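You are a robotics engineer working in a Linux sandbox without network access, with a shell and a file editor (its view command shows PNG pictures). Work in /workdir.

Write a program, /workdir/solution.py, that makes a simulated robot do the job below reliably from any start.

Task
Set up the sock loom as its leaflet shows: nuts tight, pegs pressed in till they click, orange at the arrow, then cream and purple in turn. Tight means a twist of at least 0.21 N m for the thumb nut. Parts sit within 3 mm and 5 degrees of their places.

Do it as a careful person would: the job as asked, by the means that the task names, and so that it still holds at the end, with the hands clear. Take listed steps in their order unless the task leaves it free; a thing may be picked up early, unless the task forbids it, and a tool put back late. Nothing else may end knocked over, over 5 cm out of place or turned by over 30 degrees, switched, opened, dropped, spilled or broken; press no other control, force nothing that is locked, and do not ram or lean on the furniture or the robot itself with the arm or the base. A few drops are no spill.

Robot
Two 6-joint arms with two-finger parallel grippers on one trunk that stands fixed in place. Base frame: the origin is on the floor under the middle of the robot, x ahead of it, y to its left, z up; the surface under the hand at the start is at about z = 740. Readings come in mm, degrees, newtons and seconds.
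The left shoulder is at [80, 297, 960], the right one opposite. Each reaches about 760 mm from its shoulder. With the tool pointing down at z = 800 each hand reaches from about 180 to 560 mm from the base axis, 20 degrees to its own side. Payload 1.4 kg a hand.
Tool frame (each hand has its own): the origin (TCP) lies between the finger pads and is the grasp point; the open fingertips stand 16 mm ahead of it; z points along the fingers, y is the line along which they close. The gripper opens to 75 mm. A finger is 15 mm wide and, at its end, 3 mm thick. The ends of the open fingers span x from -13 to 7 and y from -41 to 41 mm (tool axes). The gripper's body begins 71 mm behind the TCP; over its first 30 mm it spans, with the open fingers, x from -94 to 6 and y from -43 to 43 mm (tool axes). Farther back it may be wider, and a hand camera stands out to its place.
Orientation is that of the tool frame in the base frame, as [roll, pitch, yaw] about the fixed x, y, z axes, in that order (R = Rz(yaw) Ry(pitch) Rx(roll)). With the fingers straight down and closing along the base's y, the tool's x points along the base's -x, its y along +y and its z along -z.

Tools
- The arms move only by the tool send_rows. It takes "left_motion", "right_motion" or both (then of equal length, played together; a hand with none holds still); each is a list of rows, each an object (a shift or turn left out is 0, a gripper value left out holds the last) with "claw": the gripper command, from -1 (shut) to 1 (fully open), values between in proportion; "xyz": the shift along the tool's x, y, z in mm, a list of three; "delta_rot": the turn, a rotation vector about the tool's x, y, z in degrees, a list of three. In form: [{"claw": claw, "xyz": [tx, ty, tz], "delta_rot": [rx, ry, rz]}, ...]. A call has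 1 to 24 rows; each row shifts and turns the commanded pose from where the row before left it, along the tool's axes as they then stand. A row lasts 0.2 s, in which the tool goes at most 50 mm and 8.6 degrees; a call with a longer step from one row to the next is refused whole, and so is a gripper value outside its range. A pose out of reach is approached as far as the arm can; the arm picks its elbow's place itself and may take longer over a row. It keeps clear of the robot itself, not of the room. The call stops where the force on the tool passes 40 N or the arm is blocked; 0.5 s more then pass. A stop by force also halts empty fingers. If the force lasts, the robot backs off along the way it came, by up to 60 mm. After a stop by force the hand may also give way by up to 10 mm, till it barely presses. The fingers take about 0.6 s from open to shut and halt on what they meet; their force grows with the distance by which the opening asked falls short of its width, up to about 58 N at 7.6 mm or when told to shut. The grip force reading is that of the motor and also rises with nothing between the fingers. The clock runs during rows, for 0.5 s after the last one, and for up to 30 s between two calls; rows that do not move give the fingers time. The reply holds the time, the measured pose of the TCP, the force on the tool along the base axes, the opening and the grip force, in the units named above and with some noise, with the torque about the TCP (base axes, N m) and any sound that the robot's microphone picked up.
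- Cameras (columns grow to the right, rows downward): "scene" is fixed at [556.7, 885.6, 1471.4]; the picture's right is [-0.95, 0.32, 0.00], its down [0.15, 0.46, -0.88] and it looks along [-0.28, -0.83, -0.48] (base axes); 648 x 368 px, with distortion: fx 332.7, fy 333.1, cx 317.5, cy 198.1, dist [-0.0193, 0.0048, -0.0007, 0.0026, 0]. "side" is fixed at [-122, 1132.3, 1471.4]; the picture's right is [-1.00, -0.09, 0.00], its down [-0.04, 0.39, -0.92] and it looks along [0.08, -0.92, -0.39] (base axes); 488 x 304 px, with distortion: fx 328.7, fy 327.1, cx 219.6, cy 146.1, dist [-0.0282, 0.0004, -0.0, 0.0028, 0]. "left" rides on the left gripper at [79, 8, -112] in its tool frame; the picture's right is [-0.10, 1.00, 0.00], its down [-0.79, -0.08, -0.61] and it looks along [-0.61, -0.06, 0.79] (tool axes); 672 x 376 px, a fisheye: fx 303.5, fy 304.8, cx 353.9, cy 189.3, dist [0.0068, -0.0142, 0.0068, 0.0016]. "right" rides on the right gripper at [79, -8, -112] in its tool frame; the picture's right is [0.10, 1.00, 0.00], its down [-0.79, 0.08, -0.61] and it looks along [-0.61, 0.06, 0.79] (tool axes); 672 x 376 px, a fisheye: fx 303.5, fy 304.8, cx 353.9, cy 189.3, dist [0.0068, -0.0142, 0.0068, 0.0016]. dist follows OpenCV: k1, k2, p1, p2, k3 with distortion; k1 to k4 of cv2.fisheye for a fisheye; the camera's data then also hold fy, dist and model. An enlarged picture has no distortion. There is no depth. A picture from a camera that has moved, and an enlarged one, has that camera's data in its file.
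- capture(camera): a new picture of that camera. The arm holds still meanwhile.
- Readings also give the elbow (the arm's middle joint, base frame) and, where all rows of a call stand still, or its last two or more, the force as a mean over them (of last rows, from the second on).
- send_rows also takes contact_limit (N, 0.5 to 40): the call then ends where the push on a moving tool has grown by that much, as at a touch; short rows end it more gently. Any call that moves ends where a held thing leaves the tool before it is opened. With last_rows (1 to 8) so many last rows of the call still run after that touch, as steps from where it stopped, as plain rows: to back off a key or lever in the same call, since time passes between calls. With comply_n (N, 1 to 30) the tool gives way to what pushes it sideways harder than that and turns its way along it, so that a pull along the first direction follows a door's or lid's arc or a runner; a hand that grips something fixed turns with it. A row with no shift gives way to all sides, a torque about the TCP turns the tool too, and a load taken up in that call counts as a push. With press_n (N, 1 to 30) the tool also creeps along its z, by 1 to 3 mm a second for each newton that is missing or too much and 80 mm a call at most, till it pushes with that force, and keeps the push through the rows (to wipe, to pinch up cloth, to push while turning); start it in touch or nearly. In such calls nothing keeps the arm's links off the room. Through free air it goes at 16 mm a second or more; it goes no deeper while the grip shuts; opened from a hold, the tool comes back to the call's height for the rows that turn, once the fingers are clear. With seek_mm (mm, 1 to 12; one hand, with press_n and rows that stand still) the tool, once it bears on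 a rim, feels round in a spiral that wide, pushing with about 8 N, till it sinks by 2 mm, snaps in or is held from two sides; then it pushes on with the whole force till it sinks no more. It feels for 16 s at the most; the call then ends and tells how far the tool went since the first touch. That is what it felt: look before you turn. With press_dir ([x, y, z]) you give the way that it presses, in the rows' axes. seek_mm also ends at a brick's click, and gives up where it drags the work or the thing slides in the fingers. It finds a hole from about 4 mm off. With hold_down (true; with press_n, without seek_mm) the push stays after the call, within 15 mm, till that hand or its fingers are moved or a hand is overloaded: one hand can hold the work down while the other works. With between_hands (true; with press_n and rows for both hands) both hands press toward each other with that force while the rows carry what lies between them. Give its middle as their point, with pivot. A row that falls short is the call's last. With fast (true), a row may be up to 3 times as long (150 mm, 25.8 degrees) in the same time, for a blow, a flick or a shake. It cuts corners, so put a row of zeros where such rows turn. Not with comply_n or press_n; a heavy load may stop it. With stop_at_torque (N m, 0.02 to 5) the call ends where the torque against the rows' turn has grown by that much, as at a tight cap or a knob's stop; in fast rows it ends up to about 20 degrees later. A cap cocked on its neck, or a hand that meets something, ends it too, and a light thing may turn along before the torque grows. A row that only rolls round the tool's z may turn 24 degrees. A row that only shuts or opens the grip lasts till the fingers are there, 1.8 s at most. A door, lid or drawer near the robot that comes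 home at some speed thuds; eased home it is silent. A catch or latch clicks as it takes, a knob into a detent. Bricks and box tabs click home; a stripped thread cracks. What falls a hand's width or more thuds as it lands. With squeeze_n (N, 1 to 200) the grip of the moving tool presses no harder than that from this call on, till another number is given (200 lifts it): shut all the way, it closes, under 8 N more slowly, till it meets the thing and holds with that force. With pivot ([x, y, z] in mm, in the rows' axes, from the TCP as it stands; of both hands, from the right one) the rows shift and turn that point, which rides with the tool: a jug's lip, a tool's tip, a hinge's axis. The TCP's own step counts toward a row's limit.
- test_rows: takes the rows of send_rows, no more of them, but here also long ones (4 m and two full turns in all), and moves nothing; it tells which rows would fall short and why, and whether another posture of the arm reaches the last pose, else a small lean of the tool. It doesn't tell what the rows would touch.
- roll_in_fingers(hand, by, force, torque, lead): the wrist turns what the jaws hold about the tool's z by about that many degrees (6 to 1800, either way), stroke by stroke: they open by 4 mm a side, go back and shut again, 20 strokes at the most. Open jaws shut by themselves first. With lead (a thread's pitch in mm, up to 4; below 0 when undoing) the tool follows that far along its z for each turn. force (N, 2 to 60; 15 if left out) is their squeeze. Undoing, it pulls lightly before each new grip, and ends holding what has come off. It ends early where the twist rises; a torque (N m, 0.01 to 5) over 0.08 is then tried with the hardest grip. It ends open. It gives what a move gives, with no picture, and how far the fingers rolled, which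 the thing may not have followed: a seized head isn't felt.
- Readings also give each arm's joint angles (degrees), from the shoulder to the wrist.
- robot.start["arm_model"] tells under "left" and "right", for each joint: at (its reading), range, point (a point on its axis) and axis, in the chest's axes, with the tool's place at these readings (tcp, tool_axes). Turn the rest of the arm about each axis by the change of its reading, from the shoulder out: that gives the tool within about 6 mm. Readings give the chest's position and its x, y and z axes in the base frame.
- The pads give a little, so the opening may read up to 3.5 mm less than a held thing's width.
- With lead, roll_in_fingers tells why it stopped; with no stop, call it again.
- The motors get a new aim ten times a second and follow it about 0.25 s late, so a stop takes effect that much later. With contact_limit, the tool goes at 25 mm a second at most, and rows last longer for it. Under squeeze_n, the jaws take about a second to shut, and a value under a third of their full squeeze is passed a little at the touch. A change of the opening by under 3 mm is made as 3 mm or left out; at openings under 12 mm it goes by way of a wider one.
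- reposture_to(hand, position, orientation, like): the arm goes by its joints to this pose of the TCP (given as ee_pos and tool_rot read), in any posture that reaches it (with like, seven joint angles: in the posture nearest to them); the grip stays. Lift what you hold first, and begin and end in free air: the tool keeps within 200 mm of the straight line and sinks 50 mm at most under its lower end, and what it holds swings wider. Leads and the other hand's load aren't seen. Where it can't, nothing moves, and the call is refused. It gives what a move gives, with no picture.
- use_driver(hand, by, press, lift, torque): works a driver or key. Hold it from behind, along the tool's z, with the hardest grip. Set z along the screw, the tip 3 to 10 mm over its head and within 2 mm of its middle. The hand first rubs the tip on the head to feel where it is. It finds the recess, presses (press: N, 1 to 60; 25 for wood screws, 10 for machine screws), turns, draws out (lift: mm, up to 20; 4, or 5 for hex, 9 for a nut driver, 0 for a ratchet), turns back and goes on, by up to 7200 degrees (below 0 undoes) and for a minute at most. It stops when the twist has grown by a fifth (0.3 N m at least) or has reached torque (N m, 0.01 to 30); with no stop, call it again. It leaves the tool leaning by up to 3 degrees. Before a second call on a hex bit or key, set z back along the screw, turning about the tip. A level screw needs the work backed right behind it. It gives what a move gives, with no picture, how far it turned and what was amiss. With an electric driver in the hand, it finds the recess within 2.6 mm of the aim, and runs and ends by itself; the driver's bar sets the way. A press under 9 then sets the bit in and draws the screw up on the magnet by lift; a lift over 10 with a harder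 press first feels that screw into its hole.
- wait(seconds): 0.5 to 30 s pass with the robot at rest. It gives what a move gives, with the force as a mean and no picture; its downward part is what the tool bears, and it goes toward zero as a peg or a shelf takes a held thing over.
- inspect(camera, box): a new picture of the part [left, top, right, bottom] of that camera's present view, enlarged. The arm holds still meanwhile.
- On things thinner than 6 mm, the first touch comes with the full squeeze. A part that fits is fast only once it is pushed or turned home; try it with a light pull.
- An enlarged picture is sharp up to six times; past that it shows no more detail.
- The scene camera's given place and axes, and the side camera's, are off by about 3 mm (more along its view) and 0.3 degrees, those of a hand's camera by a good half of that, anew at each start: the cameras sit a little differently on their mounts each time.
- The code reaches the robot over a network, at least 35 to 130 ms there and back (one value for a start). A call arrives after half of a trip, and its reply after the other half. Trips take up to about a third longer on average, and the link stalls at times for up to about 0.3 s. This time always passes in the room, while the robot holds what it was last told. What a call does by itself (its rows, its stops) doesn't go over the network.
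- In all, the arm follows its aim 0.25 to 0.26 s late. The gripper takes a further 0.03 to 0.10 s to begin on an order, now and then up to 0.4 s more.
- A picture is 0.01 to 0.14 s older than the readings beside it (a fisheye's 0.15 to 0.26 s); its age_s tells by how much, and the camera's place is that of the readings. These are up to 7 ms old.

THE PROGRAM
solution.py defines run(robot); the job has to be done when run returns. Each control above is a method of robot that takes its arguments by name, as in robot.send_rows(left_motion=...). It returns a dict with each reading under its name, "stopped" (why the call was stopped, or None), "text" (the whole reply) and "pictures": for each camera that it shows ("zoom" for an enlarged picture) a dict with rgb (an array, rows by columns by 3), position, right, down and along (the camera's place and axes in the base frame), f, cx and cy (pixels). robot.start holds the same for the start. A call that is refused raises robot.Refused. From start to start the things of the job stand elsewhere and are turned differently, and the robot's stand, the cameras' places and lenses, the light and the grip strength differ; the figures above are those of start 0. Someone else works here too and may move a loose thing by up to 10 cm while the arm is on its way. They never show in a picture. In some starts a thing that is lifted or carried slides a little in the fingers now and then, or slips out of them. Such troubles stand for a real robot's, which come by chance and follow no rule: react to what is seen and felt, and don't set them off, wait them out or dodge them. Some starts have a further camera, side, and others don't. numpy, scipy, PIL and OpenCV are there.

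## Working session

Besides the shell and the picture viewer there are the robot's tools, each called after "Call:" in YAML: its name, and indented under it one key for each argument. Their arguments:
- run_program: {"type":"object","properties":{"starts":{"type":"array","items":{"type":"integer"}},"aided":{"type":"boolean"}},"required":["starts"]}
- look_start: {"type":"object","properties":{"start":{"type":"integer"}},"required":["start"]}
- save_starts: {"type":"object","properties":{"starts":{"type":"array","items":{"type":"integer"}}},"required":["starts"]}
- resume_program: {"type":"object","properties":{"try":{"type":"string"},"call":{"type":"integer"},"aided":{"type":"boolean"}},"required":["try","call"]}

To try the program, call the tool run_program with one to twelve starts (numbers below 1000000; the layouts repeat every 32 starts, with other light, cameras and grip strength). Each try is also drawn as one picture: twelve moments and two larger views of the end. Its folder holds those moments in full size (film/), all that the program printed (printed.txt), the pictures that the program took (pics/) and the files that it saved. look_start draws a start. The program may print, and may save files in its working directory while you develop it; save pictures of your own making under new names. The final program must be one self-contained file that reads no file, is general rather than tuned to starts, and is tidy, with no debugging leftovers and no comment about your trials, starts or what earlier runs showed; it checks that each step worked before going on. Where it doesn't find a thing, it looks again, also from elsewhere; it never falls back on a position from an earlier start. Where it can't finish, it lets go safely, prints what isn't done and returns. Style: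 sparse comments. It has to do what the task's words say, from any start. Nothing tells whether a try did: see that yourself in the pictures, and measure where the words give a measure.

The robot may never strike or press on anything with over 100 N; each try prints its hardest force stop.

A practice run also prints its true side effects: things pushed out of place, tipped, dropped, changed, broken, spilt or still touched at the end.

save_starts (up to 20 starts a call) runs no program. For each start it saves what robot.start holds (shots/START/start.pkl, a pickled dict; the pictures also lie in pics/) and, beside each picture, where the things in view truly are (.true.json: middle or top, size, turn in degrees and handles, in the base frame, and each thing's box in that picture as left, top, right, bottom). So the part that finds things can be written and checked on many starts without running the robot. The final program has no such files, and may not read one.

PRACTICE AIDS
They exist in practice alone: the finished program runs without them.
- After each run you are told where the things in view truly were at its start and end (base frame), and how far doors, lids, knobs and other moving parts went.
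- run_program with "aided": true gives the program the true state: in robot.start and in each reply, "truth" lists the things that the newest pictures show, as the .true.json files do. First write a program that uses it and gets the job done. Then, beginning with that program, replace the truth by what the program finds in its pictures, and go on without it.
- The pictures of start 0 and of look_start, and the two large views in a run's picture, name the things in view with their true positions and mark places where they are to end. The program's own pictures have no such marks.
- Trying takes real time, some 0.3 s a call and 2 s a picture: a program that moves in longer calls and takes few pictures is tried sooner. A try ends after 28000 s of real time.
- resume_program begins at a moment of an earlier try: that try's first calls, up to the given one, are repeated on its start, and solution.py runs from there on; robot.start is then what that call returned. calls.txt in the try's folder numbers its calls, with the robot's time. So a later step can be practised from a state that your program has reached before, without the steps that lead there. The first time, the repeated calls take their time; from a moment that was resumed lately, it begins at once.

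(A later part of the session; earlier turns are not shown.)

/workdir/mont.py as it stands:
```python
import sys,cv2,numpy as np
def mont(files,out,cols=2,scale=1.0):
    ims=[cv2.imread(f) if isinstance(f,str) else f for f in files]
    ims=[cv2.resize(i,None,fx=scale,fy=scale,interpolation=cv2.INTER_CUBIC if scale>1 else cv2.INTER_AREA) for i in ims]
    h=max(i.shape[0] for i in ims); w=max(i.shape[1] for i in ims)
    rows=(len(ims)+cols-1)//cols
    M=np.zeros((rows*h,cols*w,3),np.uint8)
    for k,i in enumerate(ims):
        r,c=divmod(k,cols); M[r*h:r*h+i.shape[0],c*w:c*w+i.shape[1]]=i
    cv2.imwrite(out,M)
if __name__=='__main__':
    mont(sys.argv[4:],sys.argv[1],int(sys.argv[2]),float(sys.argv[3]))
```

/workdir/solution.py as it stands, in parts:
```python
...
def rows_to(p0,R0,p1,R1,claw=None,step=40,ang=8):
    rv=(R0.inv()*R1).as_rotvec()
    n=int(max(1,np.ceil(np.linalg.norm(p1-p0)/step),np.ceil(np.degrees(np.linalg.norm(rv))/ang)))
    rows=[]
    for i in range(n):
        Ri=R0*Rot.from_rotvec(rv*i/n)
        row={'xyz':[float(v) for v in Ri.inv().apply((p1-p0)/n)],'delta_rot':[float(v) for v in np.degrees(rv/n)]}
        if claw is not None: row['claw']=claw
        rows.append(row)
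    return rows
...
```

```bash
cd /workdir; ls -R runs/002_start0; cat runs/002_start0/calls.txt; grep -v -E "^right|chest|elbow" runs/002_start0/printed.txt | head -70; cat runs/002_start0/pics/*zoom*.json | head -3
```

```text
runs/002_start0:
calls.txt
film
film.png
pics
printed.txt
solution.py

runs/002_start0/film:
00_0s.png
01_0s.png
02_6s.png
03_6s.png
04_6s.png
05_6s.png
06_12s.png
07_12s.png
08_12s.png
09_12s.png
10_13s.png
11_13s.png

runs/002_start0/pics:
000_left.json
000_left.png
000_right.json
000_right.png
000_scene.json
000_scene.png
000_side.json
000_side.png
002_left.json
002_left.png
006_zoom.json
006_zoom.png
009_zoom.json
009_zoom.png
011_zoom.json
011_zoom.png
015_zoom.json
015_zoom.png
016_zoom.json
016_zoom.png
1 1.6 s send_rows
2 1.7 s capture
3 2.6 s send_rows
4 3.4 s send_rows
5 4.9 s send_rows
6 5.0 s inspect
7 6.1 s send_rows
8 6.2 s inspect
9 8.0 s send_rows
10 8.1 s inspect
11 10.0 s send_rows
12 12.3 s send_rows
13 12.4 s inspect
14 12.5 s inspect
GO left [400, 130, 950] 
 time_s: 1.6
left_ee_pos: [392.7, 130.5, 957.4]
left_tool_rot: [-179.4, 18.9, 178.8]
left_ft_force: [1.3, -0.9, 1.9]
left_torque: [0.01, 0.13, -0.08]
left_width: 75.0
left_grasp_force: 0.0
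left_joint angles: [27.6, 14.8, 0.0, 92.5, 55.3, 97.7, 25.0]
left joints allow a turn about the tool's z of: [150.0, -90.0]
taken
time_s: 2.6
left_ee_pos: [398.5, 129.5, 958.2]
left_tool_rot: [-179.2, 20.4, 179.6]
left_ft_force: [0.7, 0.6, 1.6]
left_mean force: [0.65, 0.23, 1.84]
left_torque: [-0.03, 0.1, -0.07]
left_width: 75.0
left_grasp_force: 0.0
left_joint angles: [27.6, 14.8, 0.0, 92.5, 54.0, 98.5, 25.6]
left joints allow a turn about the tool's z of: [150.0, -90.0]
time_s: 3.4
left_ee_pos: [398.4, 129.5, 958.1]
left_tool_rot: [-179.2, 20.4, 179.6]
left_ft_force: [0.2, 0.5, 1.8]
left_mean force: [0.19, 0.39, 1.98]
left_torque: [0.0, 0.07, -0.07]
left_width: 75.0
left_grasp_force: 0.1
left_joint angles: [27.6, 14.8, 0.0, 92.5, 54.0, 98.5, 25.7]
left joints allow a turn about the tool's z of: [150.0, -90.0]
GO left [450, 130, 950] 
 time_s: 4.9
left_ee_pos: [448.1, 131.2, 932.4]
left_tool_rot: [179.4, 41.7, -179.4]
left_ft_force: [5.0, -2.5, 1.2]
left_torque: [-0.06, 0.1, -0.02]
left_width: 75.0
left_grasp_force: 0.1
left_joint angles: [28.9, 10.7, 0.0, 110.4, 21.4, 109.7, 23.0]
left joints allow a turn about the tool's z of: [140.0, -90.0]
1.75 times; it has an f, cx and cy of its own {'position': array([315.6, 136.4, 964.3]), 'right': array([0.0565, 0.9958, 0.0723]), 'down': array([ 0.1694, -0.0808,  0.9823]), 'along': array([ 0.9839, -0.0432, -0.1732]), 'f': 531.1, 'cx': 346.6, 'cy': 565.1, 'age_s': 0.203, 'rgb': (672, 672, 3)}
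GO left [450, 100, 900] 
 time_s: 6.1
left_ee_pos: [451.3, 100.8, 914.2]
left_tool_rot: [179.8, 46.7, 178.2]
left_ft_force: [0.5, 0.7, 1.6]
left_torque: [-0.01, 0.06, -0.1]
left_width: 75.0
left_grasp_force: 0.0
left_joint angles: [33.2, 13.0, 0.0, 114.6, 10.4, 112.5, 22.8]
left joints allow a turn about the tool's z of: [140.0, -90.0]
GO left [420, 50, 850] 
 time_s: 8.0
left_ee_pos: [434.3, 47.6, 845.9]
left_tool_rot: [-180.0, 4.6, -179.7]
left_ft_force: [-6.8, 3.5, -1.2]
left_torque: [0.02, -0.04, -0.05]
left_width: 75.0
left_grasp_force: 0.1
left_joint angles: [31.9, 50.2, 0.0, 62.6, 63.3, 92.4, 32.1]
left joints allow a turn about the tool's z of: [150.0, -80.0]
GO left [420, 200, 900] 
 time_s: 10.0
left_ee_pos: [418.1, 202.6, 891.7]
left_tool_rot: [178.9, -3.1, -178.2]
left_ft_force: [4.7, -2.0, 0.0]
left_torque: [0.06, -0.05, 0.04]
left_width: 75.0
left_grasp_force: 0.1
{"position": [315.6, 136.4, 964.3], "right": [0.0565, 0.9958, 0.0723], "down": [0.1694, -0.0808, 0.9823], "along": [0.9839, -0.0432, -0.1732], "f": 531.1, "cx": 346.6, "cy": 565.1, "age_s": 0.203}{"position": [316.9, 111.7, 934.3], "right": [0.0912, 0.9933, 0.0709], "down": [0.0807, -0.0783, 0.9936], "along": [0.9925, -0.0849, -0.0873], "f": 531.1, "cx": 346.6, "cy": 565.1, "age_s": 0.192}{"position": [342.6, 56.4, 955.1], "right": [0.0918, 0.9957, 0.0108], "down": [0.7513, -0.0764, 0.6555], "along": [0.6536, -0.0521, -0.7551], "f": 362.5, "cx": 345.3, "cy": 473.8, "age_s": 0.188}{"position": [338.8, -160.6, 964.3], "right": [-0.1139, 0.9935, 0.0067], "down": [0.7877, 0.0863, 0.6101], "along": [0.6055, 0.0748, -0.7923], "f": 362.5, "cx": 345.3, "cy": 473.8, "age_s": 0.169}{"position": [556.7, 885.6, 1471.4], "right": [-0.9473, 0.3203, 0.0], "down": [0.1541, 0.4557, -0.8767], "along": [-0.2808, -0.8305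, -0.4811], "f": 815.6, "cx": 689.8, "cy": 44.5, "age_s": 0.039}
```

```bash
cd /workdir; python3 - <<'E'
import cv2
from mont import mont
P='runs/002_start0/pics/'
mont([cv2.rotate(cv2.imread(P+f+'_zoom.png'),cv2.ROTATE_180) for f in ['006','009','011','015']],'v/a.png',2,1.3)
E
```

```text
(no output)
```

View /workdir/v/a.png

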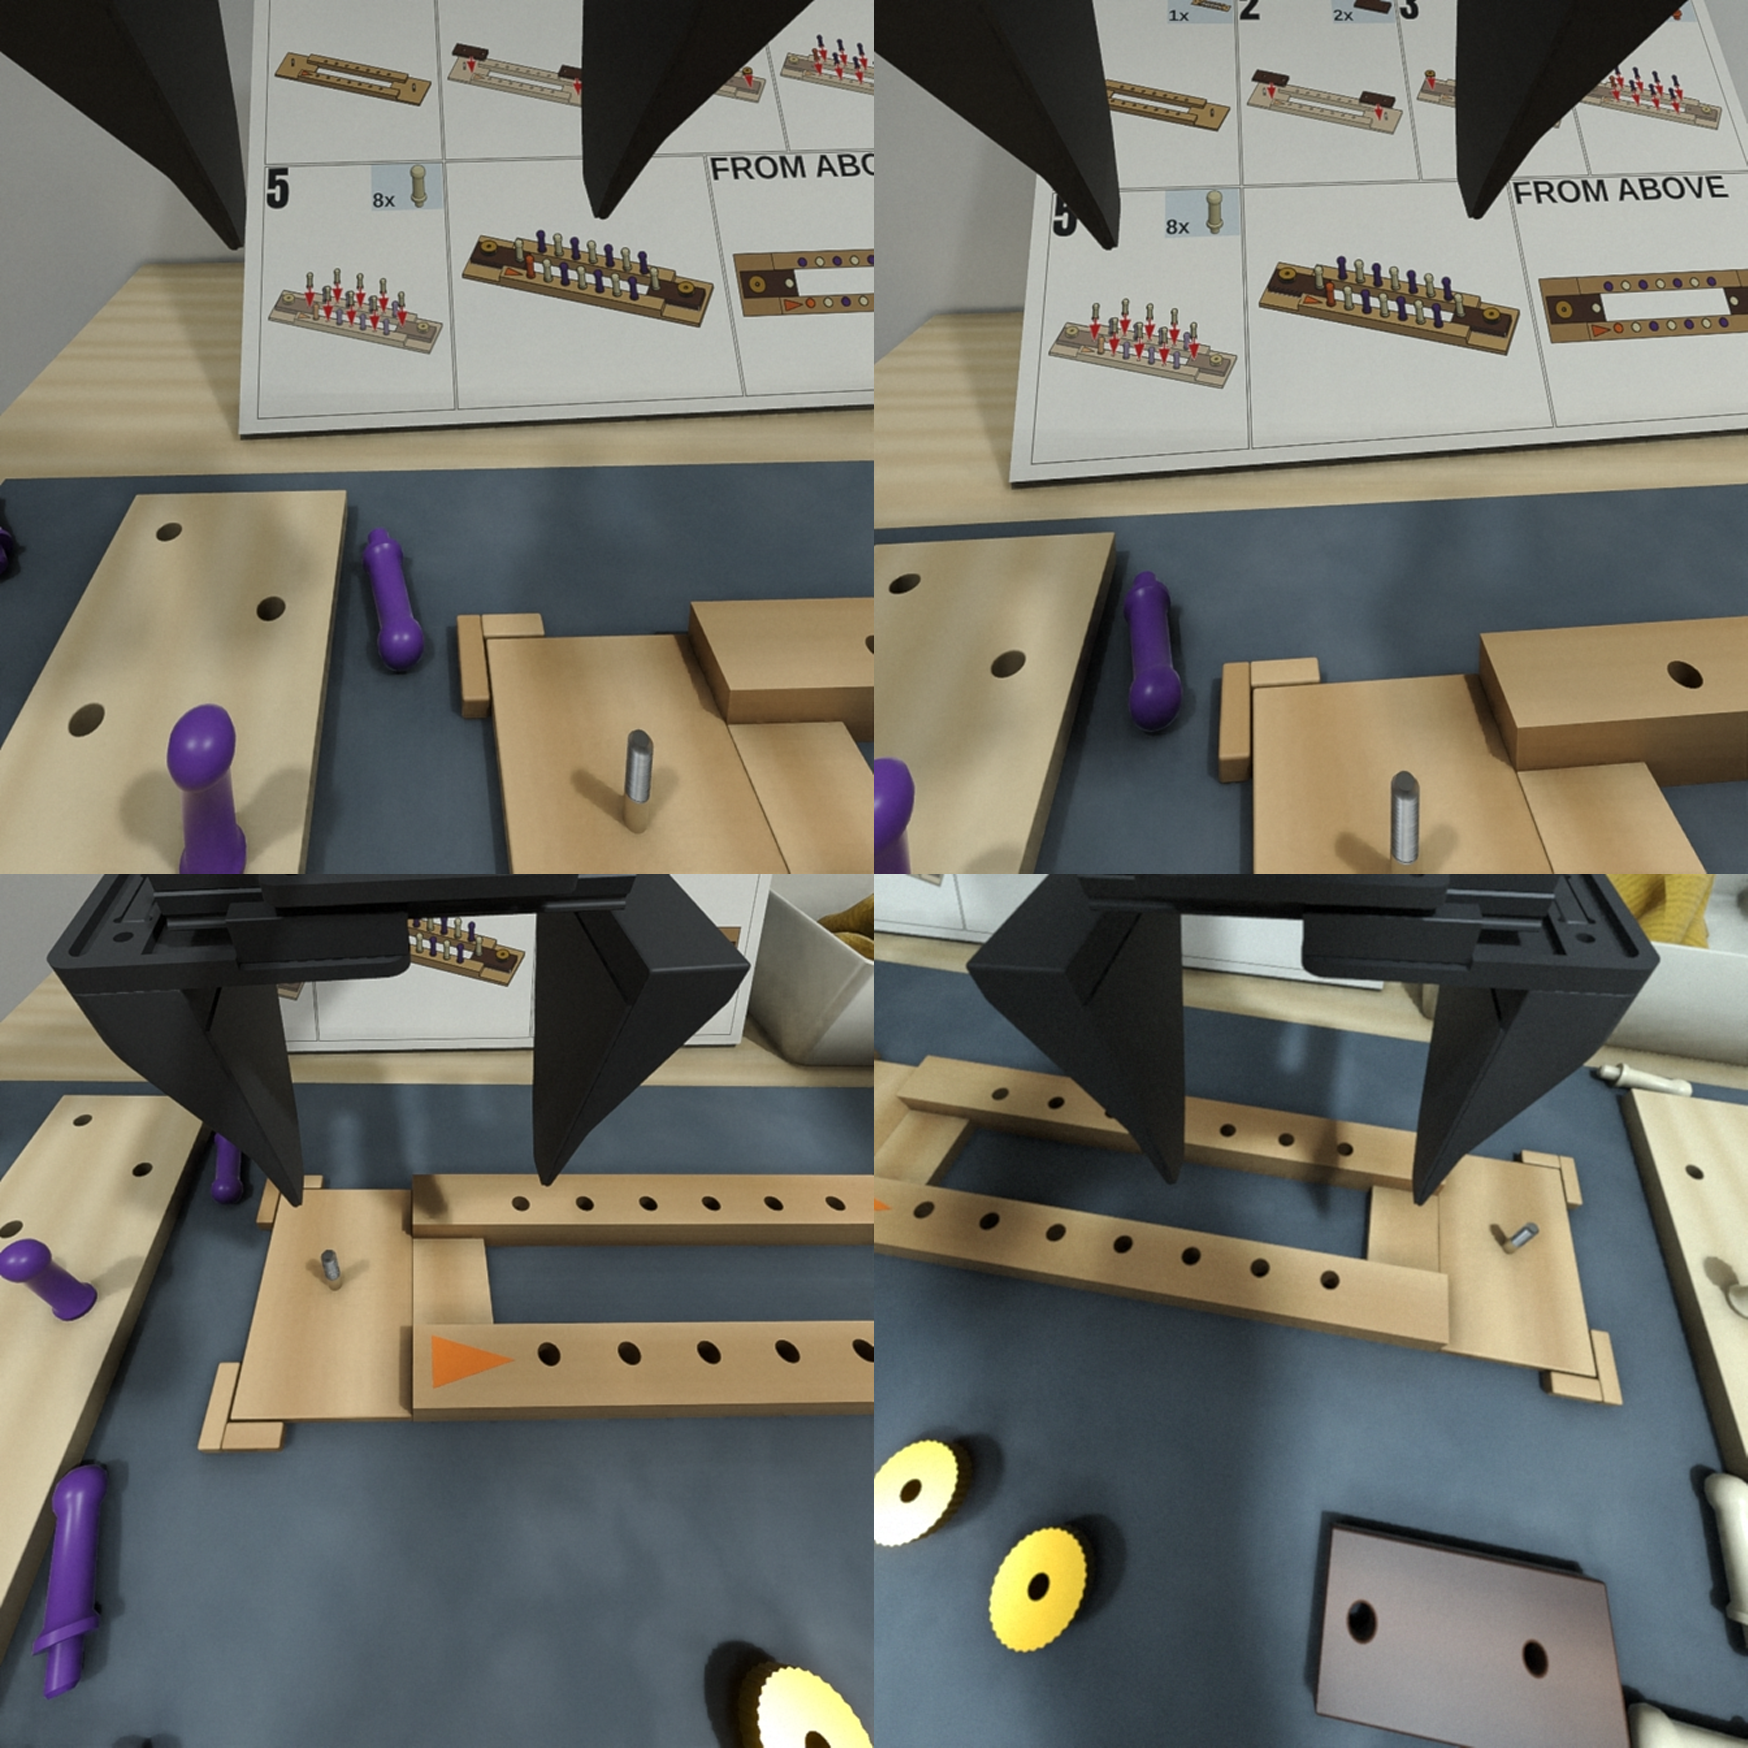

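```bash
cd /workdir; cat > truth.py <<'E'
import json,glob,pickle,numpy as np
def things(s):
    out={}
    for f in glob.glob(f'shots/{s}/pics/*.true.json'):
        for t in json.load(open(f))['things']:
            out[(t['name'],tuple(t['centre']))]=t
    return sorted(out.values(),key=lambda t:(t['name'],t['centre'][1]))
if __name__=='__main__':
  for s in range(16):
    T=things(s); d=pickle.load(open(f'shots/{s}/start.pkl','rb'))
    print(s,list(d['pictures']),d['left_ee_pos'],d['right_ee_pos'],d['chest position'])
    print('  B',[(*map(int,t['centre']),int(t['yaw']),t['tilt']) for t in T if 'bridge' in t['name']],'N',[(*map(int,t['centre']),t['tilt']) for t in T if 'nut' in t['name']])
    print('  P',' '.join('%d,%d,%d/%d/%d'%(*t['centre'],t['yaw'],t['tilt']) for t in T if 'peg' in t['name']))
E
python3 truth.py; python3 mont.py v/b.png 4 0.72 shots/{5,6,7,8,9,10,11,12,13,14}/pics/000_{right,left}.png
```

```text
0 ['scene', 'right', 'left', 'side'] [303.7, 251.0, 1029.3] [307.3, -376.6, 961.3] [0.0, -0.0, 960.0]
  B [(305, -237, 757, -90, 0), (257, 87, 757, 77, 0)] N [(299, -102, 758, 0), (315, -50, 758, 0)]
  P 421,-482,758/11/90 460,-458,758/142/90 310,-447,758/-99/90 431,-365,779/-90/0 338,-336,758/-95/90 290,-312,758/176/90 309,139,758/-177/90 352,151,758/109/90 431,185,779/-90/0 340,268,758/76/90 459,291,758/96/90 375,328,754/88/109
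1 ['scene', 'right', 'left', 'side'] [317.1, 237.4, 967.6] [303.5, -386.6, 965.7] [0.0, 0.1, 959.9]
  B [(336, -280, 757, 70, 0), (232, 64, 754, 89, 23)] N [(333, -142, 758, 0), (290, -65, 758, 0)]
  P 230,-470,753/-127/109 432,-468,758/23/90 355,-443,758/-79/90 295,-365,779/-90/0 363,-365,779/-90/0 410,-321,758/-75/90 308,149,758/-95/90 363,185,779/-90/0 431,185,779/-90/0 397,230,779/-90/0 370,277,758/5/90 422,305,758/44/90
2 ['scene', 'right', 'left', 'side'] [312.6, 243.5, 967.2] [299.0, -398.4, 964.8] [-0.1, -0.0, 960.1]
  B [(355, -238, 757, -90, 0), (281, -63, 754, -85, 20)] N [(387, -132, 758, 0), (381, -36, 758, 0)]
  P 469,-511,754/19/109 342,-472,758/-13/90 515,-410,779/-90/0 481,-365,779/-90/0 439,-323,758/48/90 381,-321,758/-38/90 347,108,758/-121/90 416,143,758/-105/90 490,151,758/-85/90 306,271,758/-46/90 463,290,758/-93/90 411,294,758/-168/90
3 ['scene', 'right', 'left', 'side'] [295.1, 152.3, 968.2] [284.2, -431.4, 1003.4] [-0.0, 0.0, 960.0]
  B [(411, -373, 757, 25, 0), (328, 120, 753, 93, 19)] N [(446, -234, 758, 0), (448, -139, 758, 0)]
  P 506,-610,753/-167/109 415,-550,758/-118/90 565,-510,779/-90/0 463,-465,779/-90/0 410,-435,758/-91/90 551,-432,758/-100/90 481,52,758/-105/90 395,85,779/-90/0 463,85,779/-90/0 557,189,758/-171/90 523,211,758/56/90 450,228,754/156/110
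4 ['scene', 'right', 'left', 'side'] [300.6, 140.5, 969.0] [274.9, -439.7, 986.2] [0.1, 0.1, 959.8]
  B [(405, -288, 757, -90, 0), (333, -232, 755, -76, 17)] N [(438, -176, 758, 0), (412, -70, 758, 0)]
  P 535,-508,758/-100/90 367,-505,758/-29/90 574,-500,758/-102/90 395,-415,779/-90/0 493,-378,758/-105/90 462,-361,758/-84/90 572,98,758/-98/90 370,108,758/-106/90 463,135,779/-90/0 586,216,758/70/90 508,221,758/53/90 464,230,758/148/90
5 ['scene', 'right', 'left', 'side'] [343.9, 357.1, 968.0] [302.7, -386.1, 964.1] [-0.0, -0.1, 960.0]
  B [(405, -188, 757, -90, 0), (380, 75, 757, -168, 0)] N [(415, -80, 758, 0), (415, 0, 758, 0)]
  P 430,-462,747/-90/90 589,-459,753/-55/67 496,-440,758/-104/90 463,-315,779/-90/0 531,-315,779/-90/0 428,-278,758/-107/90 576,195,758/62/90 432,196,758/-121/90 509,200,758/-84/90 565,280,779/-90/0 416,317,758/-115/90 447,321,758/-124/90
6 ['scene', 'right', 'left', 'side'] [301.7, 353.7, 1028.3] [309.4, -371.3, 962.9] [-0.0, 0.0, 959.8]
  B [(501, -222, 757, -108, 0), (255, 62, 757, -90, 0)] N [(252, -146, 758, 0), (265, -50, 758, 0)]
  P 382,-547,747/-65/90 241,-535,747/89/90 430,-483,758/-112/90 245,-365,779/-90/0 381,-365,779/-90/0 306,-335,758/-90/90 313,185,779/-90/0 381,185,779/-90/0 210,213,758/-166/90 466,296,758/-105/90 287,303,758/-9/90 361,340,747/79/90
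7 ['scene', 'right', 'left', 'side'] [300.4, 258.4, 994.0] [290.6, -412.0, 986.2] [0.0, -0.1, 960.0]
  B [(340, -340, 757, -160, 0), (320, 28, 757, 102, 0)] N [(346, -164, 758, 0), (346, -101, 758, 0)]
  P 346,-494,758/-105/90 467,-492,758/-84/90 515,-460,779/-90/0 345,-415,779/-90/0 482,-383,758/-109/90 413,-368,758/-177/90 499,95,758/147/90 442,103,758/90/90 301,114,758/149/90 415,240,758/-140/90 492,255,758/-86/90 370,266,757/-179/86
8 ['scene', 'right', 'left', 'side'] [334.2, 297.3, 1005.7] [296.9, -398.8, 964.8] [0.1, 0.2, 960.0]
  B [(382, -234, 757, 37, 0), (367, 70, 757, 166, 0)] N [(406, -109, 758, 0), (398, -24, 758, 0)]
  P 376,-490,758/110/90 472,-454,758/-139/90 616,-452,758/-132/90 463,-365,779/-90/0 531,-365,779/-90/0 430,-325,758/128/90 445,150,758/-84/90 543,154,758/-94/90 463,185,779/-90/0 353,242,758/152/90 547,288,758/167/90 523,337,747/80/90
9 ['scene', 'right', 'left', 'side'] [282.6, 277.3, 967.3] [303.5, -386.3, 988.0] [-0.0, 0.0, 960.2]
  B [(684, -95, 757, -93, 0), (386, 120, 756, -104, 19)] N [(432, -39, 758, 0), (460, 50, 758, 0)]
  P 563,-424,758/126/90 487,-392,758/-99/90 547,-360,779/-90/0 445,-315,779/-90/0 513,-315,779/-90/0 560,-275,758/-141/90 482,182,758/27/90 520,189,758/151/90 578,193,758/142/90 642,312,758/-87/90 581,323,758/-145/90 459,327,758/151/90
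10 ['scene', 'right', 'left', 'side'] [341.0, 316.9, 967.7] [297.9, -399.8, 983.9] [0.0, -0.0, 959.9]
  B [(603, -248, 757, 113, 0), (327, 61, 757, -1, 0)] N [(341, -116, 758, 0), (365, -50, 758, 0)]
  P 502,-480,758/98/90 392,-446,758/-110/90 309,-405,758/-25/90 364,-328,758/-112/90 448,-324,758/-64/90 421,-292,758/6/90 501,156,758/92/90 307,158,758/-29/90 413,185,779/-90/0 314,246,758/164/90 463,264,758/103/90 497,312,758/75/90
11 ['scene', 'right', 'left', 'side'] [316.5, 237.7, 969.2] [295.2, -402.6, 964.2] [0.1, 0.1, 959.9]
  B [(494, -269, 757, -84, 0), (247, 46, 757, 39, 0)] N [(292, -153, 758, 0), (265, -100, 758, 0)]
  P 419,-546,757/22/86 362,-529,758/-95/90 182,-447,753/140/109 381,-415,779/-90/0 336,-373,758/-119/90 305,-328,758/-155/90 390,95,758/54/90 343,99,758/-95/90 210,114,758/-21/90 375,218,758/63/90 477,243,758/1/90 275,291,747/-81/90
12 ['scene', 'right', 'left', 'side'] [309.7, 118.1, 968.0] [261.0, -468.5, 994.2] [-0.0, 0.1, 960.1]
  B [(541, -261, 757, 95, 0), (277, -54, 757, 39, 0)] N [(301, -234, 758, 0), (347, -214, 758, 0)]
  P 458,-630,758/-116/90 383,-607,758/-132/90 308,-597,758/80/90 363,-515,779/-90/0 290,-479,758/-114/90 456,-476,758/107/90 444,-20,762/6/77 477,-4,758/-120/90 264,53,758/-176/90 387,112,758/100/90 471,112,758/89/90 324,134,758/-137/90
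13 ['scene', 'right', 'left', 'side'] [361.3, 266.7, 968.2] [294.8, -408.0, 964.9] [0.1, -0.2, 960.1]
  B [(398, -262, 757, 10, 0), (353, 16, 757, -19, 0)] N [(382, -117, 758, 0), (415, -50, 758, 0)]
  P 391,-474,758/58/90 583,-466,758/86/90 478,-457,758/-26/90 443,-328,758/88/90 518,-324,758/103/90 387,-316,758/145/90 379,117,758/32/90 455,127,758/96/90 501,148,758/63/90 360,211,758/-179/90 585,271,758/76/90 524,281,758/138/90
14 ['scene', 'right', 'left', 'side'] [344.4, 263.9, 968.2] [298.6, -393.3, 965.9] [-0.0, 0.0, 959.9]
  B [(405, -238, 757, -90, 0), (416, 101, 757, 52, 0)] N [(403, -153, 758, 0), (433, -24, 758, 0)]
  P 514,-462,758/-61/90 397,-450,758/-85/90 565,-410,779/-90/0 543,-327,758/75/90 474,-320,758/98/90 419,-308,758/151/90 490,151,758/85/90 395,185,779/-90/0 531,185,779/-90/0 315,238,748/-16/90 553,290,758/-170/90 496,329,753/128/68
15 ['scene', 'right', 'left', 'side'] [306.8, 250.7, 1024.4] [303.8, -385.0, 965.2] [0.2, -0.3, 960.0]
  B [(536, -138, 757, 75, 0), (247, -107, 757, 179, 0)] N [(341, -70, 758, 0), (289, 36, 758, 0)]
  P 417,-408,758/-21/90 289,-400,758/-105/90 483,-398,758/-61/90 363,-315,779/-90/0 431,-315,779/-90/0 282,-267,758/-86/90 393,198,758/-99/90 277,199,758/32/90 452,201,758/-87/90 256,257,758/155/90 455,313,758/-107/90 421,344,758/70/90
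```

View /workdir/v/b.png

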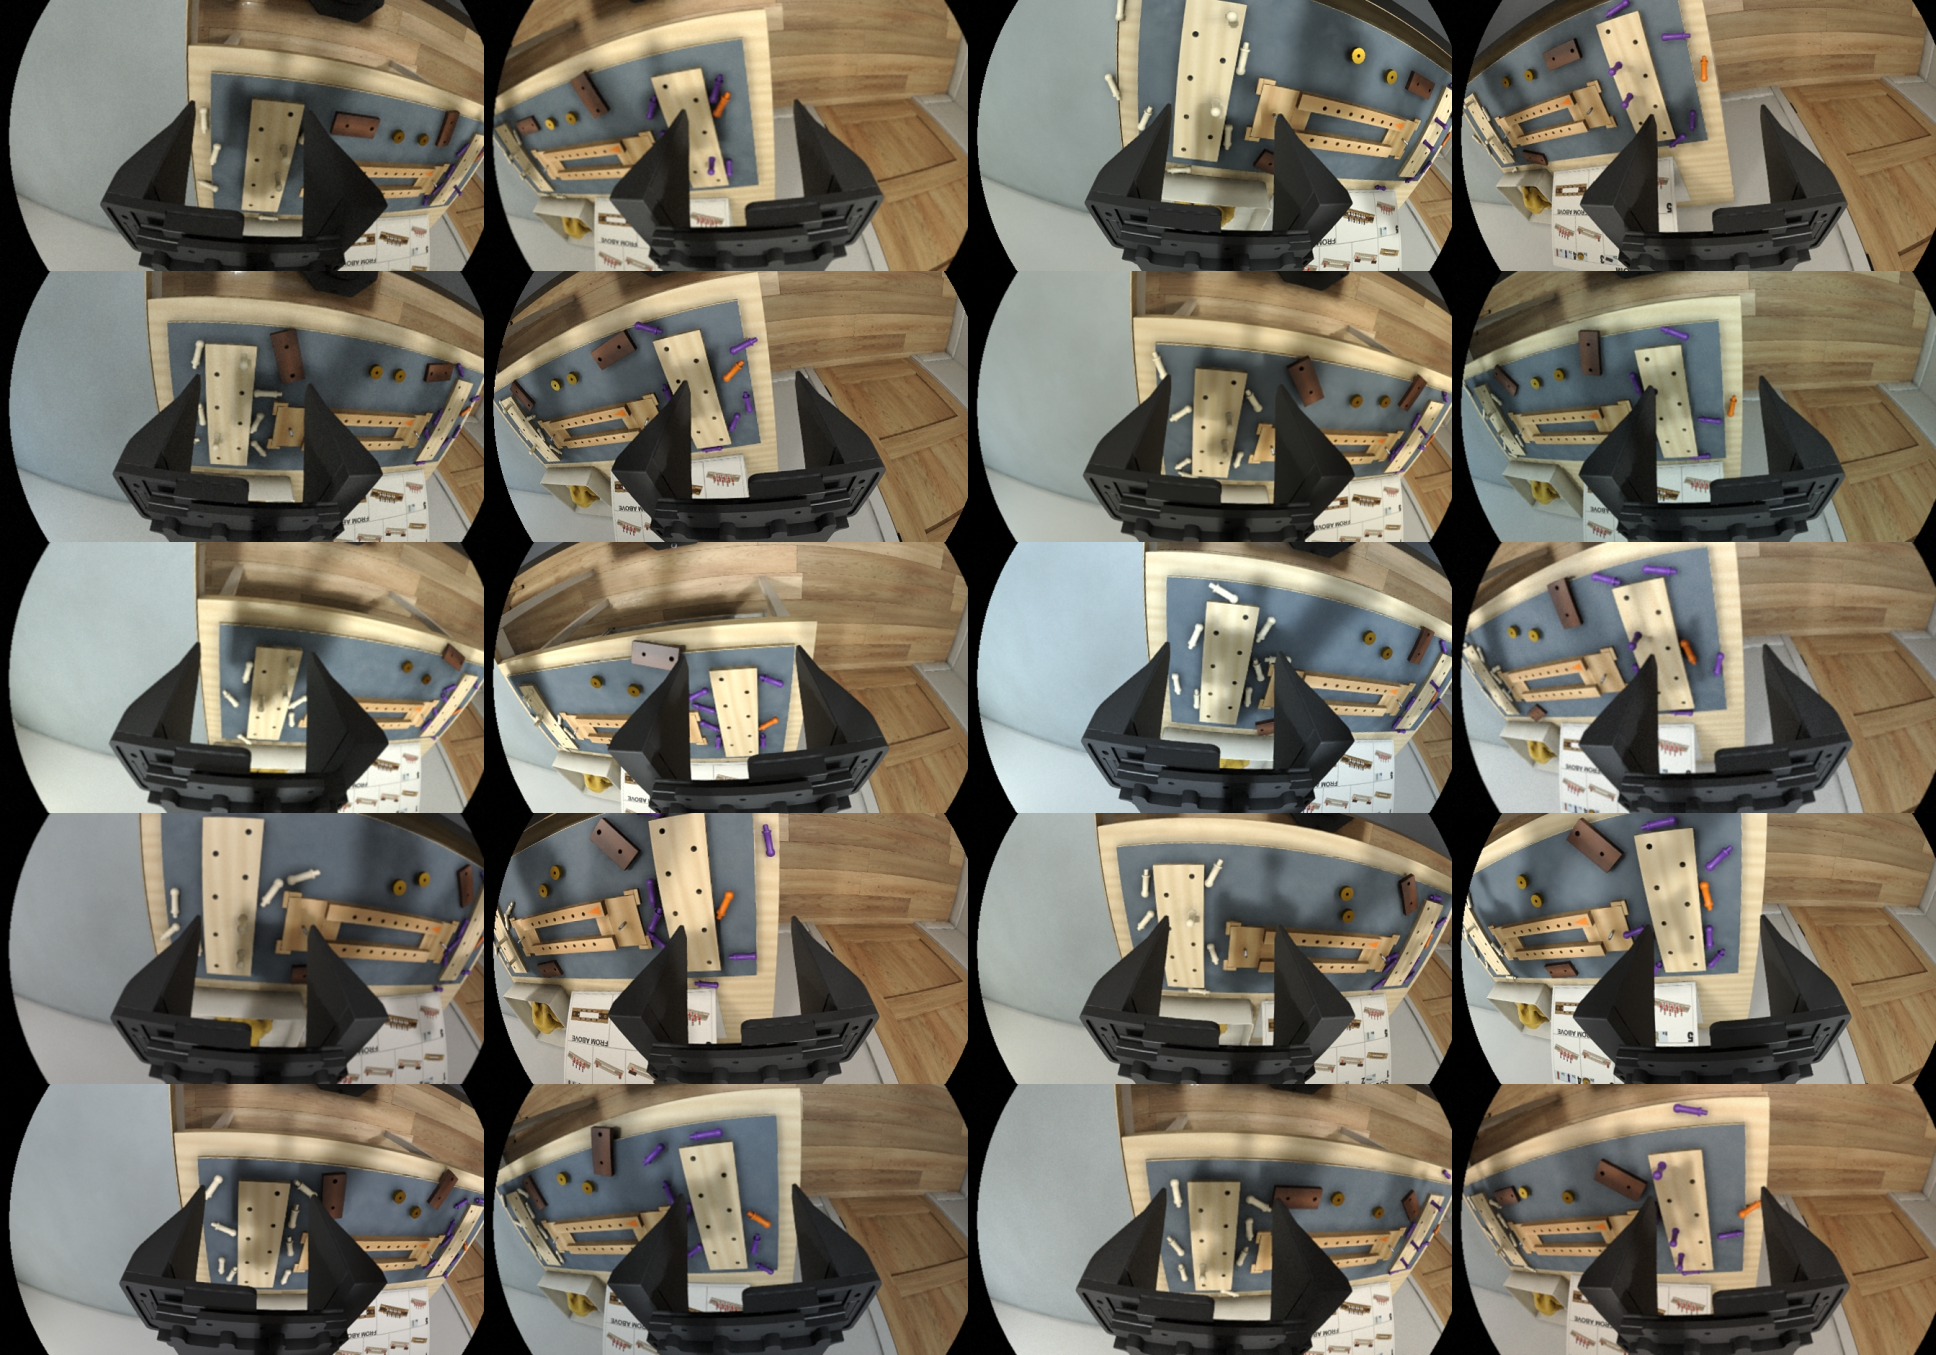

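View /workdir/runs/002_start0/film.png

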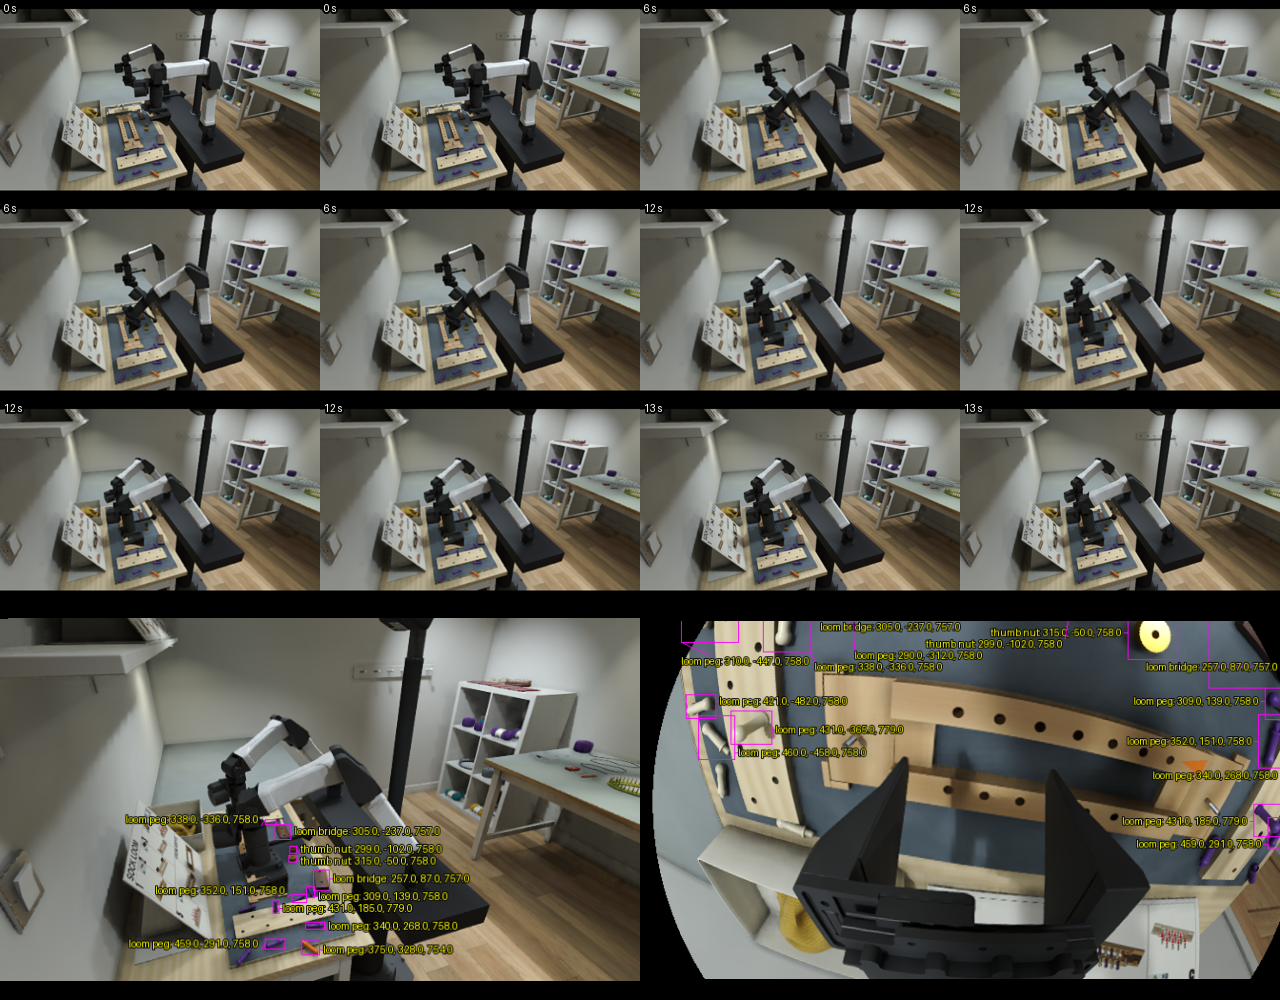

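```bash
cd /workdir; cat > k0.py <<'E'
import pickle,numpy as np
from scipy.spatial.transform import Rotation as Rot
np.set_printoptions(precision=3,suppress=True,linewidth=150)
def zero(m,ref=[0,0,0,90,90,90,0]):
    P=np.array(m['point']);A=np.array(m['axis']);d=np.radians(np.array(ref)-m['at'])
    T=np.eye(4);outP=[];outA=[]
    for i in range(7):
        if i==2: continue
        outP.append(T[:3,:3]@P[i]+T[:3,3]);outA.append(T[:3,:3]@A[i])
        R=Rot.from_rotvec(A[i]/np.linalg.norm(A[i])*d[i]).as_matrix();S=np.eye(4);S[:3,:3]=R;S[:3,3]=P[i]-R@P[i];T=T@S
    return np.array(outP),np.array(outA),T[:3,:3]@m['tcp']+T[:3,3],T[:3,:3]@np.array(m['tool_axes']).T
for s in [0,9]:
    d=pickle.load(open(f'shots/{s}/start.pkl','rb'))
    for h in ['left','right']:
        P,A,t,R=zero(d['arm_model'][h]);print(s,h,t);print(np.hstack([P,A]));print(R.ravel())
E
python3 k0.py
```

```text
0 left [280.975 299.959  83.717]
[[ 60.    300.    -40.9     0.      0.     -1.   ]
 [ 79.958 300.001  -0.      0.      1.      0.   ]
 [ 80.028 299.958 263.987   0.      1.     -0.   ]
 [325.04  299.923 324.011   0.      1.     -0.   ]
 [364.455 300.008 250.004   1.     -0.     -0.   ]
 [324.943 300.017 214.706   0.     -0.      1.   ]]
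[-1. -0. -0.  0.  1.  0.  0.  0. -1.]
0 right [ 281.06  -300.002   83.719]
[[  60.    -300.     -40.9      0.       0.       1.   ]
 [  79.962 -299.983    0.       0.       1.       0.   ]
 [  80.    -299.943  263.967    0.       1.       0.   ]
 [ 325.022 -300.01   324.05     0.       1.      -0.   ]
 [ 364.549 -300.006  250.014   -1.      -0.      -0.   ]
 [ 324.991 -299.99   214.722    0.      -0.      -1.   ]]
[-1. -0.  0. -0.  1. -0. -0. -0. -1.]
9 left [280.986 300.012  83.684]
[[ 60.    300.    -40.9     0.      0.     -1.   ]
 [ 79.972 299.978   0.     -0.      1.      0.   ]
 [ 79.98  299.957 264.048  -0.      1.      0.   ]
 [325.057 300.013 324.011  -0.      1.     -0.   ]
 [364.484 300.052 250.046   1.      0.      0.   ]
 [325.006 300.04  214.711   0.     -0.      1.   ]]
[-1. -0. -0. -0.  1.  0.  0.  0. -1.]
9 right [ 280.966 -300.022   83.636]
[[  60.    -300.     -40.9      0.       0.       1.   ]
 [  80.028 -299.921    0.      -0.       1.       0.   ]
 [  80.052 -300.012  264.014   -0.       1.       0.   ]
 [ 324.983 -300.014  324.017   -0.       1.       0.   ]
 [ 364.471 -299.983  249.941   -1.       0.       0.   ]
 [ 325.031 -300.006  214.693   -0.      -0.      -1.   ]]
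[-1.  0. -0.  0.  1. -0.  0. -0. -1.]
```

```bash
cd /workdir; cat > kin.py <<'E'
import numpy as np, cv2, pickle
from scipy.spatial.transform import Rotation as Rot

SIDE = {'left': 1.0, 'right': -1.0}
Q_LO = np.array([-148., -88, 2, -88, 2, -118])
Q_HI = np.array([173., 118, 175, 88, 178, 118])
DOWN = np.diag([-1., 1, -1])

def rot(axis, deg):
    a = np.radians(np.asarray(deg, float)); c, s = np.cos(a), np.sin(a)
    R = np.zeros(a.shape + (3, 3)); i = 'xyz'.index(axis); j, k = (i + 1) % 3, (i + 2) % 3
    R[..., i, i] = 1; R[..., j, j] = c; R[..., k, k] = c; R[..., j, k] = -s; R[..., k, j] = s
    return R

def chain(hand, q):
    s = SIDE[hand]; q = np.asarray(q, float)
    B = rot('z', -s * q[..., 0])
    R1 = B @ rot('y', q[..., 1]); R2 = R1 @ rot('y', q[..., 2] - 90); R3 = R2 @ rot('y', q[..., 3] - 90)
    R4 = R3 @ rot('x', s * (q[..., 4] - 90)); R5 = R4 @ rot('z', s * q[..., 5]) @ DOWN
    base = np.array([60, 300 * s, 960.])
    sh = base + B @ [20., 0, 0]; el = sh + R1 @ [0, 0, 264.]; wp = el + R2 @ [245., 0, 60]
    wc = wp + R3 @ [0, 0, -74.]
    return sh, el, wp, wc, wc + R5 @ [44., 0, 166.3], R5, (B, R1, R2, R3, R4)

def fk(hand, q):
    c = chain(hand, q)
    return c[4], c[5]

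def ik(hand, p, R):
    s = SIDE[hand]
    w = p - R @ [44., 0, 166.3] - [60, 300 * s, 960.]
    yaw = np.degrees(np.arctan2(w[..., 1], w[..., 0]))
    L = rot('z', -yaw) @ R @ DOWN
    phi = np.arctan2(L[..., 0, 2], L[..., 2, 2]); a = np.degrees(-np.arcsin(np.clip(L[..., 1, 2], -1, 1)))
    b = np.degrees(np.arctan2(L[..., 1, 0], L[..., 1, 1]))
    x = np.hypot(w[..., 0], w[..., 1]) - 20 + 74 * np.sin(phi); z = w[..., 2] + 74 * np.cos(phi)
    l1, l2 = 264., np.hypot(245, 60); d = np.hypot(x, z)
    with np.errstate(invalid='ignore'):
        bend = np.degrees(np.arccos((d * d - l1 * l1 - l2 * l2) / (2 * l1 * l2)))
        q1 = np.degrees(np.arctan2(x, z) - np.arccos((d * d + l1 * l1 - l2 * l2) / (2 * l1 * d)))
    q2 = bend + np.degrees(np.arctan2(60, 245))
    return np.stack([-s * yaw, q1, q2, np.degrees(phi) - q1 - q2 + 180, 90 + s * a, s * b], -1)

def read_pose(r, h):
    return np.array(r[h + '_ee_pos'], float), Rot.from_euler('xyz', r[h + '_tool_rot'], degrees=True).as_matrix()
def read_q(r, h):
    return np.delete(np.array(r[h + '_joint angles'], float), 2)

def rows_between(p0, R0, p1, R1, step=40, ang=7.5, nmin=1):
    rv = Rot.from_matrix(R0.T @ R1).as_rotvec()
    n = int(max(nmin, np.ceil(np.linalg.norm(p1 - p0) / step), np.ceil(np.degrees(np.linalg.norm(rv)) / ang)))
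    return [{'xyz': ((R0 @ Rot.from_rotvec(rv * i / n).as_matrix()).T @ (p1 - p0) / n).tolist(), 'delta_rot': np.degrees(rv / n).tolist()} for i in range(n)]
E
cat > e1.py <<'E'
def run(robot):
    r=robot.start; rng=np.random.default_rng(0); log=[]
    for h in ['left','right']:
        s=SIDE[h]
        p0=np.array([380,s*230,930.]);R0=rot('y',-15)@DOWN
        r=robot.reposture_to(hand=h,position=p0.tolist(),orientation=Rot.from_matrix(R0).as_euler('xyz',degrees=True).tolist())
        q=ik(h,p0,R0); q0=q.copy(); cp,cR=p0,R0
        log.append((h,'rep',q.copy(),{k:v for k,v in r.items() if k!='pictures'}))
        def goq(qq,tag,**kw):
            nonlocal cp,cR,r
            p,R=fk(h,qq)
            r=robot.send_rows(**{h+'_motion':rows_between(cp,cR,p,R,**kw)}); cp,cR=p,R
            log.append((h,tag,qq.copy(),{k:v for k,v in r.items() if k!='pictures'}))
        goq(q,'still')
        for sg in [1,-1,-1,1]:
            for i in range(10):
                q=q+sg*np.array([.25,.25,-.25,.6,.6,.6]); goq(q,'step')
        for i in range(10):
            q=q0+rng.uniform(-1,1,6)*[15,8,8,12,20,40]; goq(q,'big'); goq(q,'still'); goq(q,'still')
        goq(q0,'big')
    pickle.dump(log,open('log.pkl','wb'))
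E
cat kin.py e1.py > solution.py; python3 - <<'E'
from kin import *
for s in range(4):
  d=pickle.load(open(f'shots/{s}/start.pkl','rb'))
  for h in SIDE:
    q=np.delete(d['arm_model'][h]['at'],2);p,R=fk(h,q);p2,R2=read_pose(d,h)
    print((p-p2).round(2),np.degrees(Rot.from_matrix(R.T@R2).as_rotvec()).round(2),(ik(h,p,R)-q).round(3))
E
```

```text
[ 0.02  0.03 -0.11] [ 0.01 -0.03  0.03] [-0.  0. -0.  0.  0. -0.]
[-0.18 -0.19  0.1 ] [0.02 0.04 0.03] [-0.  0.  0. -0.  0. -0.]
[0.03 0.15 0.03] [ 0.05 -0.01 -0.01] [-0. -0.  0. -0.  0. -0.]
[-0.14 -0.21 -0.02] [-0.03  0.01  0.  ] [-0.  0. -0.  0.  0. -0.]
[0.19 0.   0.16] [-0.02  0.05 -0.02] [-0. -0.  0. -0.  0. -0.]
[-0.04 -0.03  0.02] [ 0.04  0.01 -0.04] [ 0. -0.  0.  0.  0. -0.]
[ 0.14 -0.22 -0.14] [-0.04  0.01 -0.01] [ 0.  0.  0. -0.  0.  0.]
[-0.05 -0.17 -0.03] [-0.05 -0.02 -0.03] [ 0. -0. -0.  0.  0.  0.]
```

Call:
run_program:
  starts: [0,33]

```text
start 0: the program ran to its end; ended at 143 s after 146 calls; force stops 0; side effects: none; picture: runs/003_start0/film.png
truly, at the start (base frame, mm): loom bridge middle [257.0, 87.0, 757.0], turned 77.0 degrees; loom bridge middle [305.0, -237.0, 757.0], turned -90.0 degrees; thumb nut middle [315.0, -50.0, 758.0], turned -90.0 degrees; thumb nut middle [299.0, -102.0, 758.0], turned 110.0 degrees; loom peg middle [375.0, 328.0, 754.0], turned 88.0 degrees; loom peg middle [421.0, -482.0, 758.0], turned 11.0 degrees; loom peg middle [309.0, 139.0, 758.0], turned -177.0 degrees; loom peg middle [290.0, -312.0, 758.0], turned 176.0 degrees; loom peg middle [340.0, 268.0, 758.0], turned 76.0 degrees; loom peg middle [310.0, -447.0, 758.0], turned -99.0 degrees; loom peg middle [352.0, 151.0, 758.0], turned 109.0 degrees; loom peg middle [338.0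, -336.0, 758.0], turned -95.0 degrees; loom peg middle [431.0, 185.0, 779.0], turned -90.0 degrees; loom peg middle [431.0, -365.0, 779.0], turned -90.0 degrees; loom peg middle [459.0, 291.0, 758.0], turned 96.0 degrees; loom peg middle [460.0, -458.0, 758.0], turned 142.0 degrees
truly, at the end (base frame, mm): loom bridge middle [257.0, 87.0, 757.0], turned 77.0 degrees; loom bridge middle [305.0, -237.0, 757.0], turned -90.0 degrees; thumb nut middle [315.0, -50.0, 758.0], turned -90.0 degrees; thumb nut middle [299.0, -102.0, 758.0], turned 110.0 degrees; loom peg middle [375.0, 328.0, 754.0], turned 88.0 degrees; loom peg middle [421.0, -482.0, 758.0], turned 11.0 degrees; loom peg middle [309.0, 139.0, 758.0], turned -177.0 degrees; loom peg middle [290.0, -312.0, 758.0], turned 176.0 degrees; loom peg middle [340.0, 268.0, 758.0], turned 76.0 degrees; loom peg middle [310.0, -447.0, 758.0], turned -99.0 degrees; loom peg middle [352.0, 151.0, 758.0], turned 109.0 degrees; loom peg middle [338.0, -336.0, 758.0], turned -95.0 degrees; loom peg middle [431.0, 185.0, 779.0], turned -90.0 degrees; loom peg middle [431.0, -365.0, 779.0], turned -90.0 degrees; loom peg middle [459.0, 291.0, 758.0], turned 96.0 degrees; loom peg middle [460.0, -458.0, 758.0], turned 142.0 degrees

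start 33: the program ran to its end; ended at 132 s after 146 calls; force stops 0; side effects: none; picture: runs/003_start33/film.png
truly, at the start (base frame, mm): loom bridge middle [232.0, 64.0, 754.0], turned 89.0 degrees; loom bridge middle [336.0, -280.0, 757.0], turned 70.0 degrees; thumb nut middle [290.0, -65.0, 758.0], turned 126.0 degrees; thumb nut middle [333.0, -142.0, 758.0], turned -173.0 degrees; loom peg middle [397.0, 230.0, 779.0], turned -90.0 degrees; loom peg middle [355.0, -443.0, 758.0], turned -79.0 degrees; loom peg middle [308.0, 149.0, 758.0], turned -95.0 degrees; loom peg middle [295.0, -365.0, 779.0], turned -90.0 degrees; loom peg middle [370.0, 277.0, 758.0], turned 5.0 degrees; loom peg middle [230.0, -470.0, 753.0], turned -127.0 degrees; loom peg middle [363.0, 185.0, 779.0], turned -90.0 degrees; loom peg middle [363.0, -365.0, 779.0], turned -90.0 degrees; loom peg middle [431.0, 185.0, 779.0], turned -90.0 degrees; loom peg middle [410.0, -321.0, 758.0], turned -75.0 degrees; loom peg middle [422.0, 305.0, 758.0], turned 44.0 degrees; loom peg middle [432.0, -468.0, 758.0], turned 23.0 degrees
truly, at the end (base frame, mm): loom bridge middle [232.0, 64.0, 754.0], turned 89.0 degrees; loom bridge middle [336.0, -280.0, 757.0], turned 70.0 degrees; thumb nut middle [290.0, -65.0, 758.0], turned 126.0 degrees; thumb nut middle [333.0, -142.0, 758.0], turned -173.0 degrees; loom peg middle [397.0, 230.0, 779.0], turned -90.0 degrees; loom peg middle [355.0, -443.0, 758.0], turned -79.0 degrees; loom peg middle [308.0, 149.0, 758.0], turned -95.0 degrees; loom peg middle [295.0, -365.0, 779.0], turned -90.0 degrees; loom peg middle [370.0, 277.0, 758.0], turned 5.0 degrees; loom peg middle [230.0, -470.0, 753.0], turned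 -127.0 degrees; loom peg middle [363.0, 185.0, 779.0], turned -90.0 degrees; loom peg middle [363.0, -365.0, 779.0], turned -90.0 degrees; loom peg middle [431.0, 185.0, 779.0], turned -90.0 degrees; loom peg middle [410.0, -321.0, 758.0], turned -75.0 degrees; loom peg middle [422.0, 305.0, 758.0], turned 44.0 degrees; loom peg middle [432.0, -468.0, 758.0], turned 23.0 degrees
```

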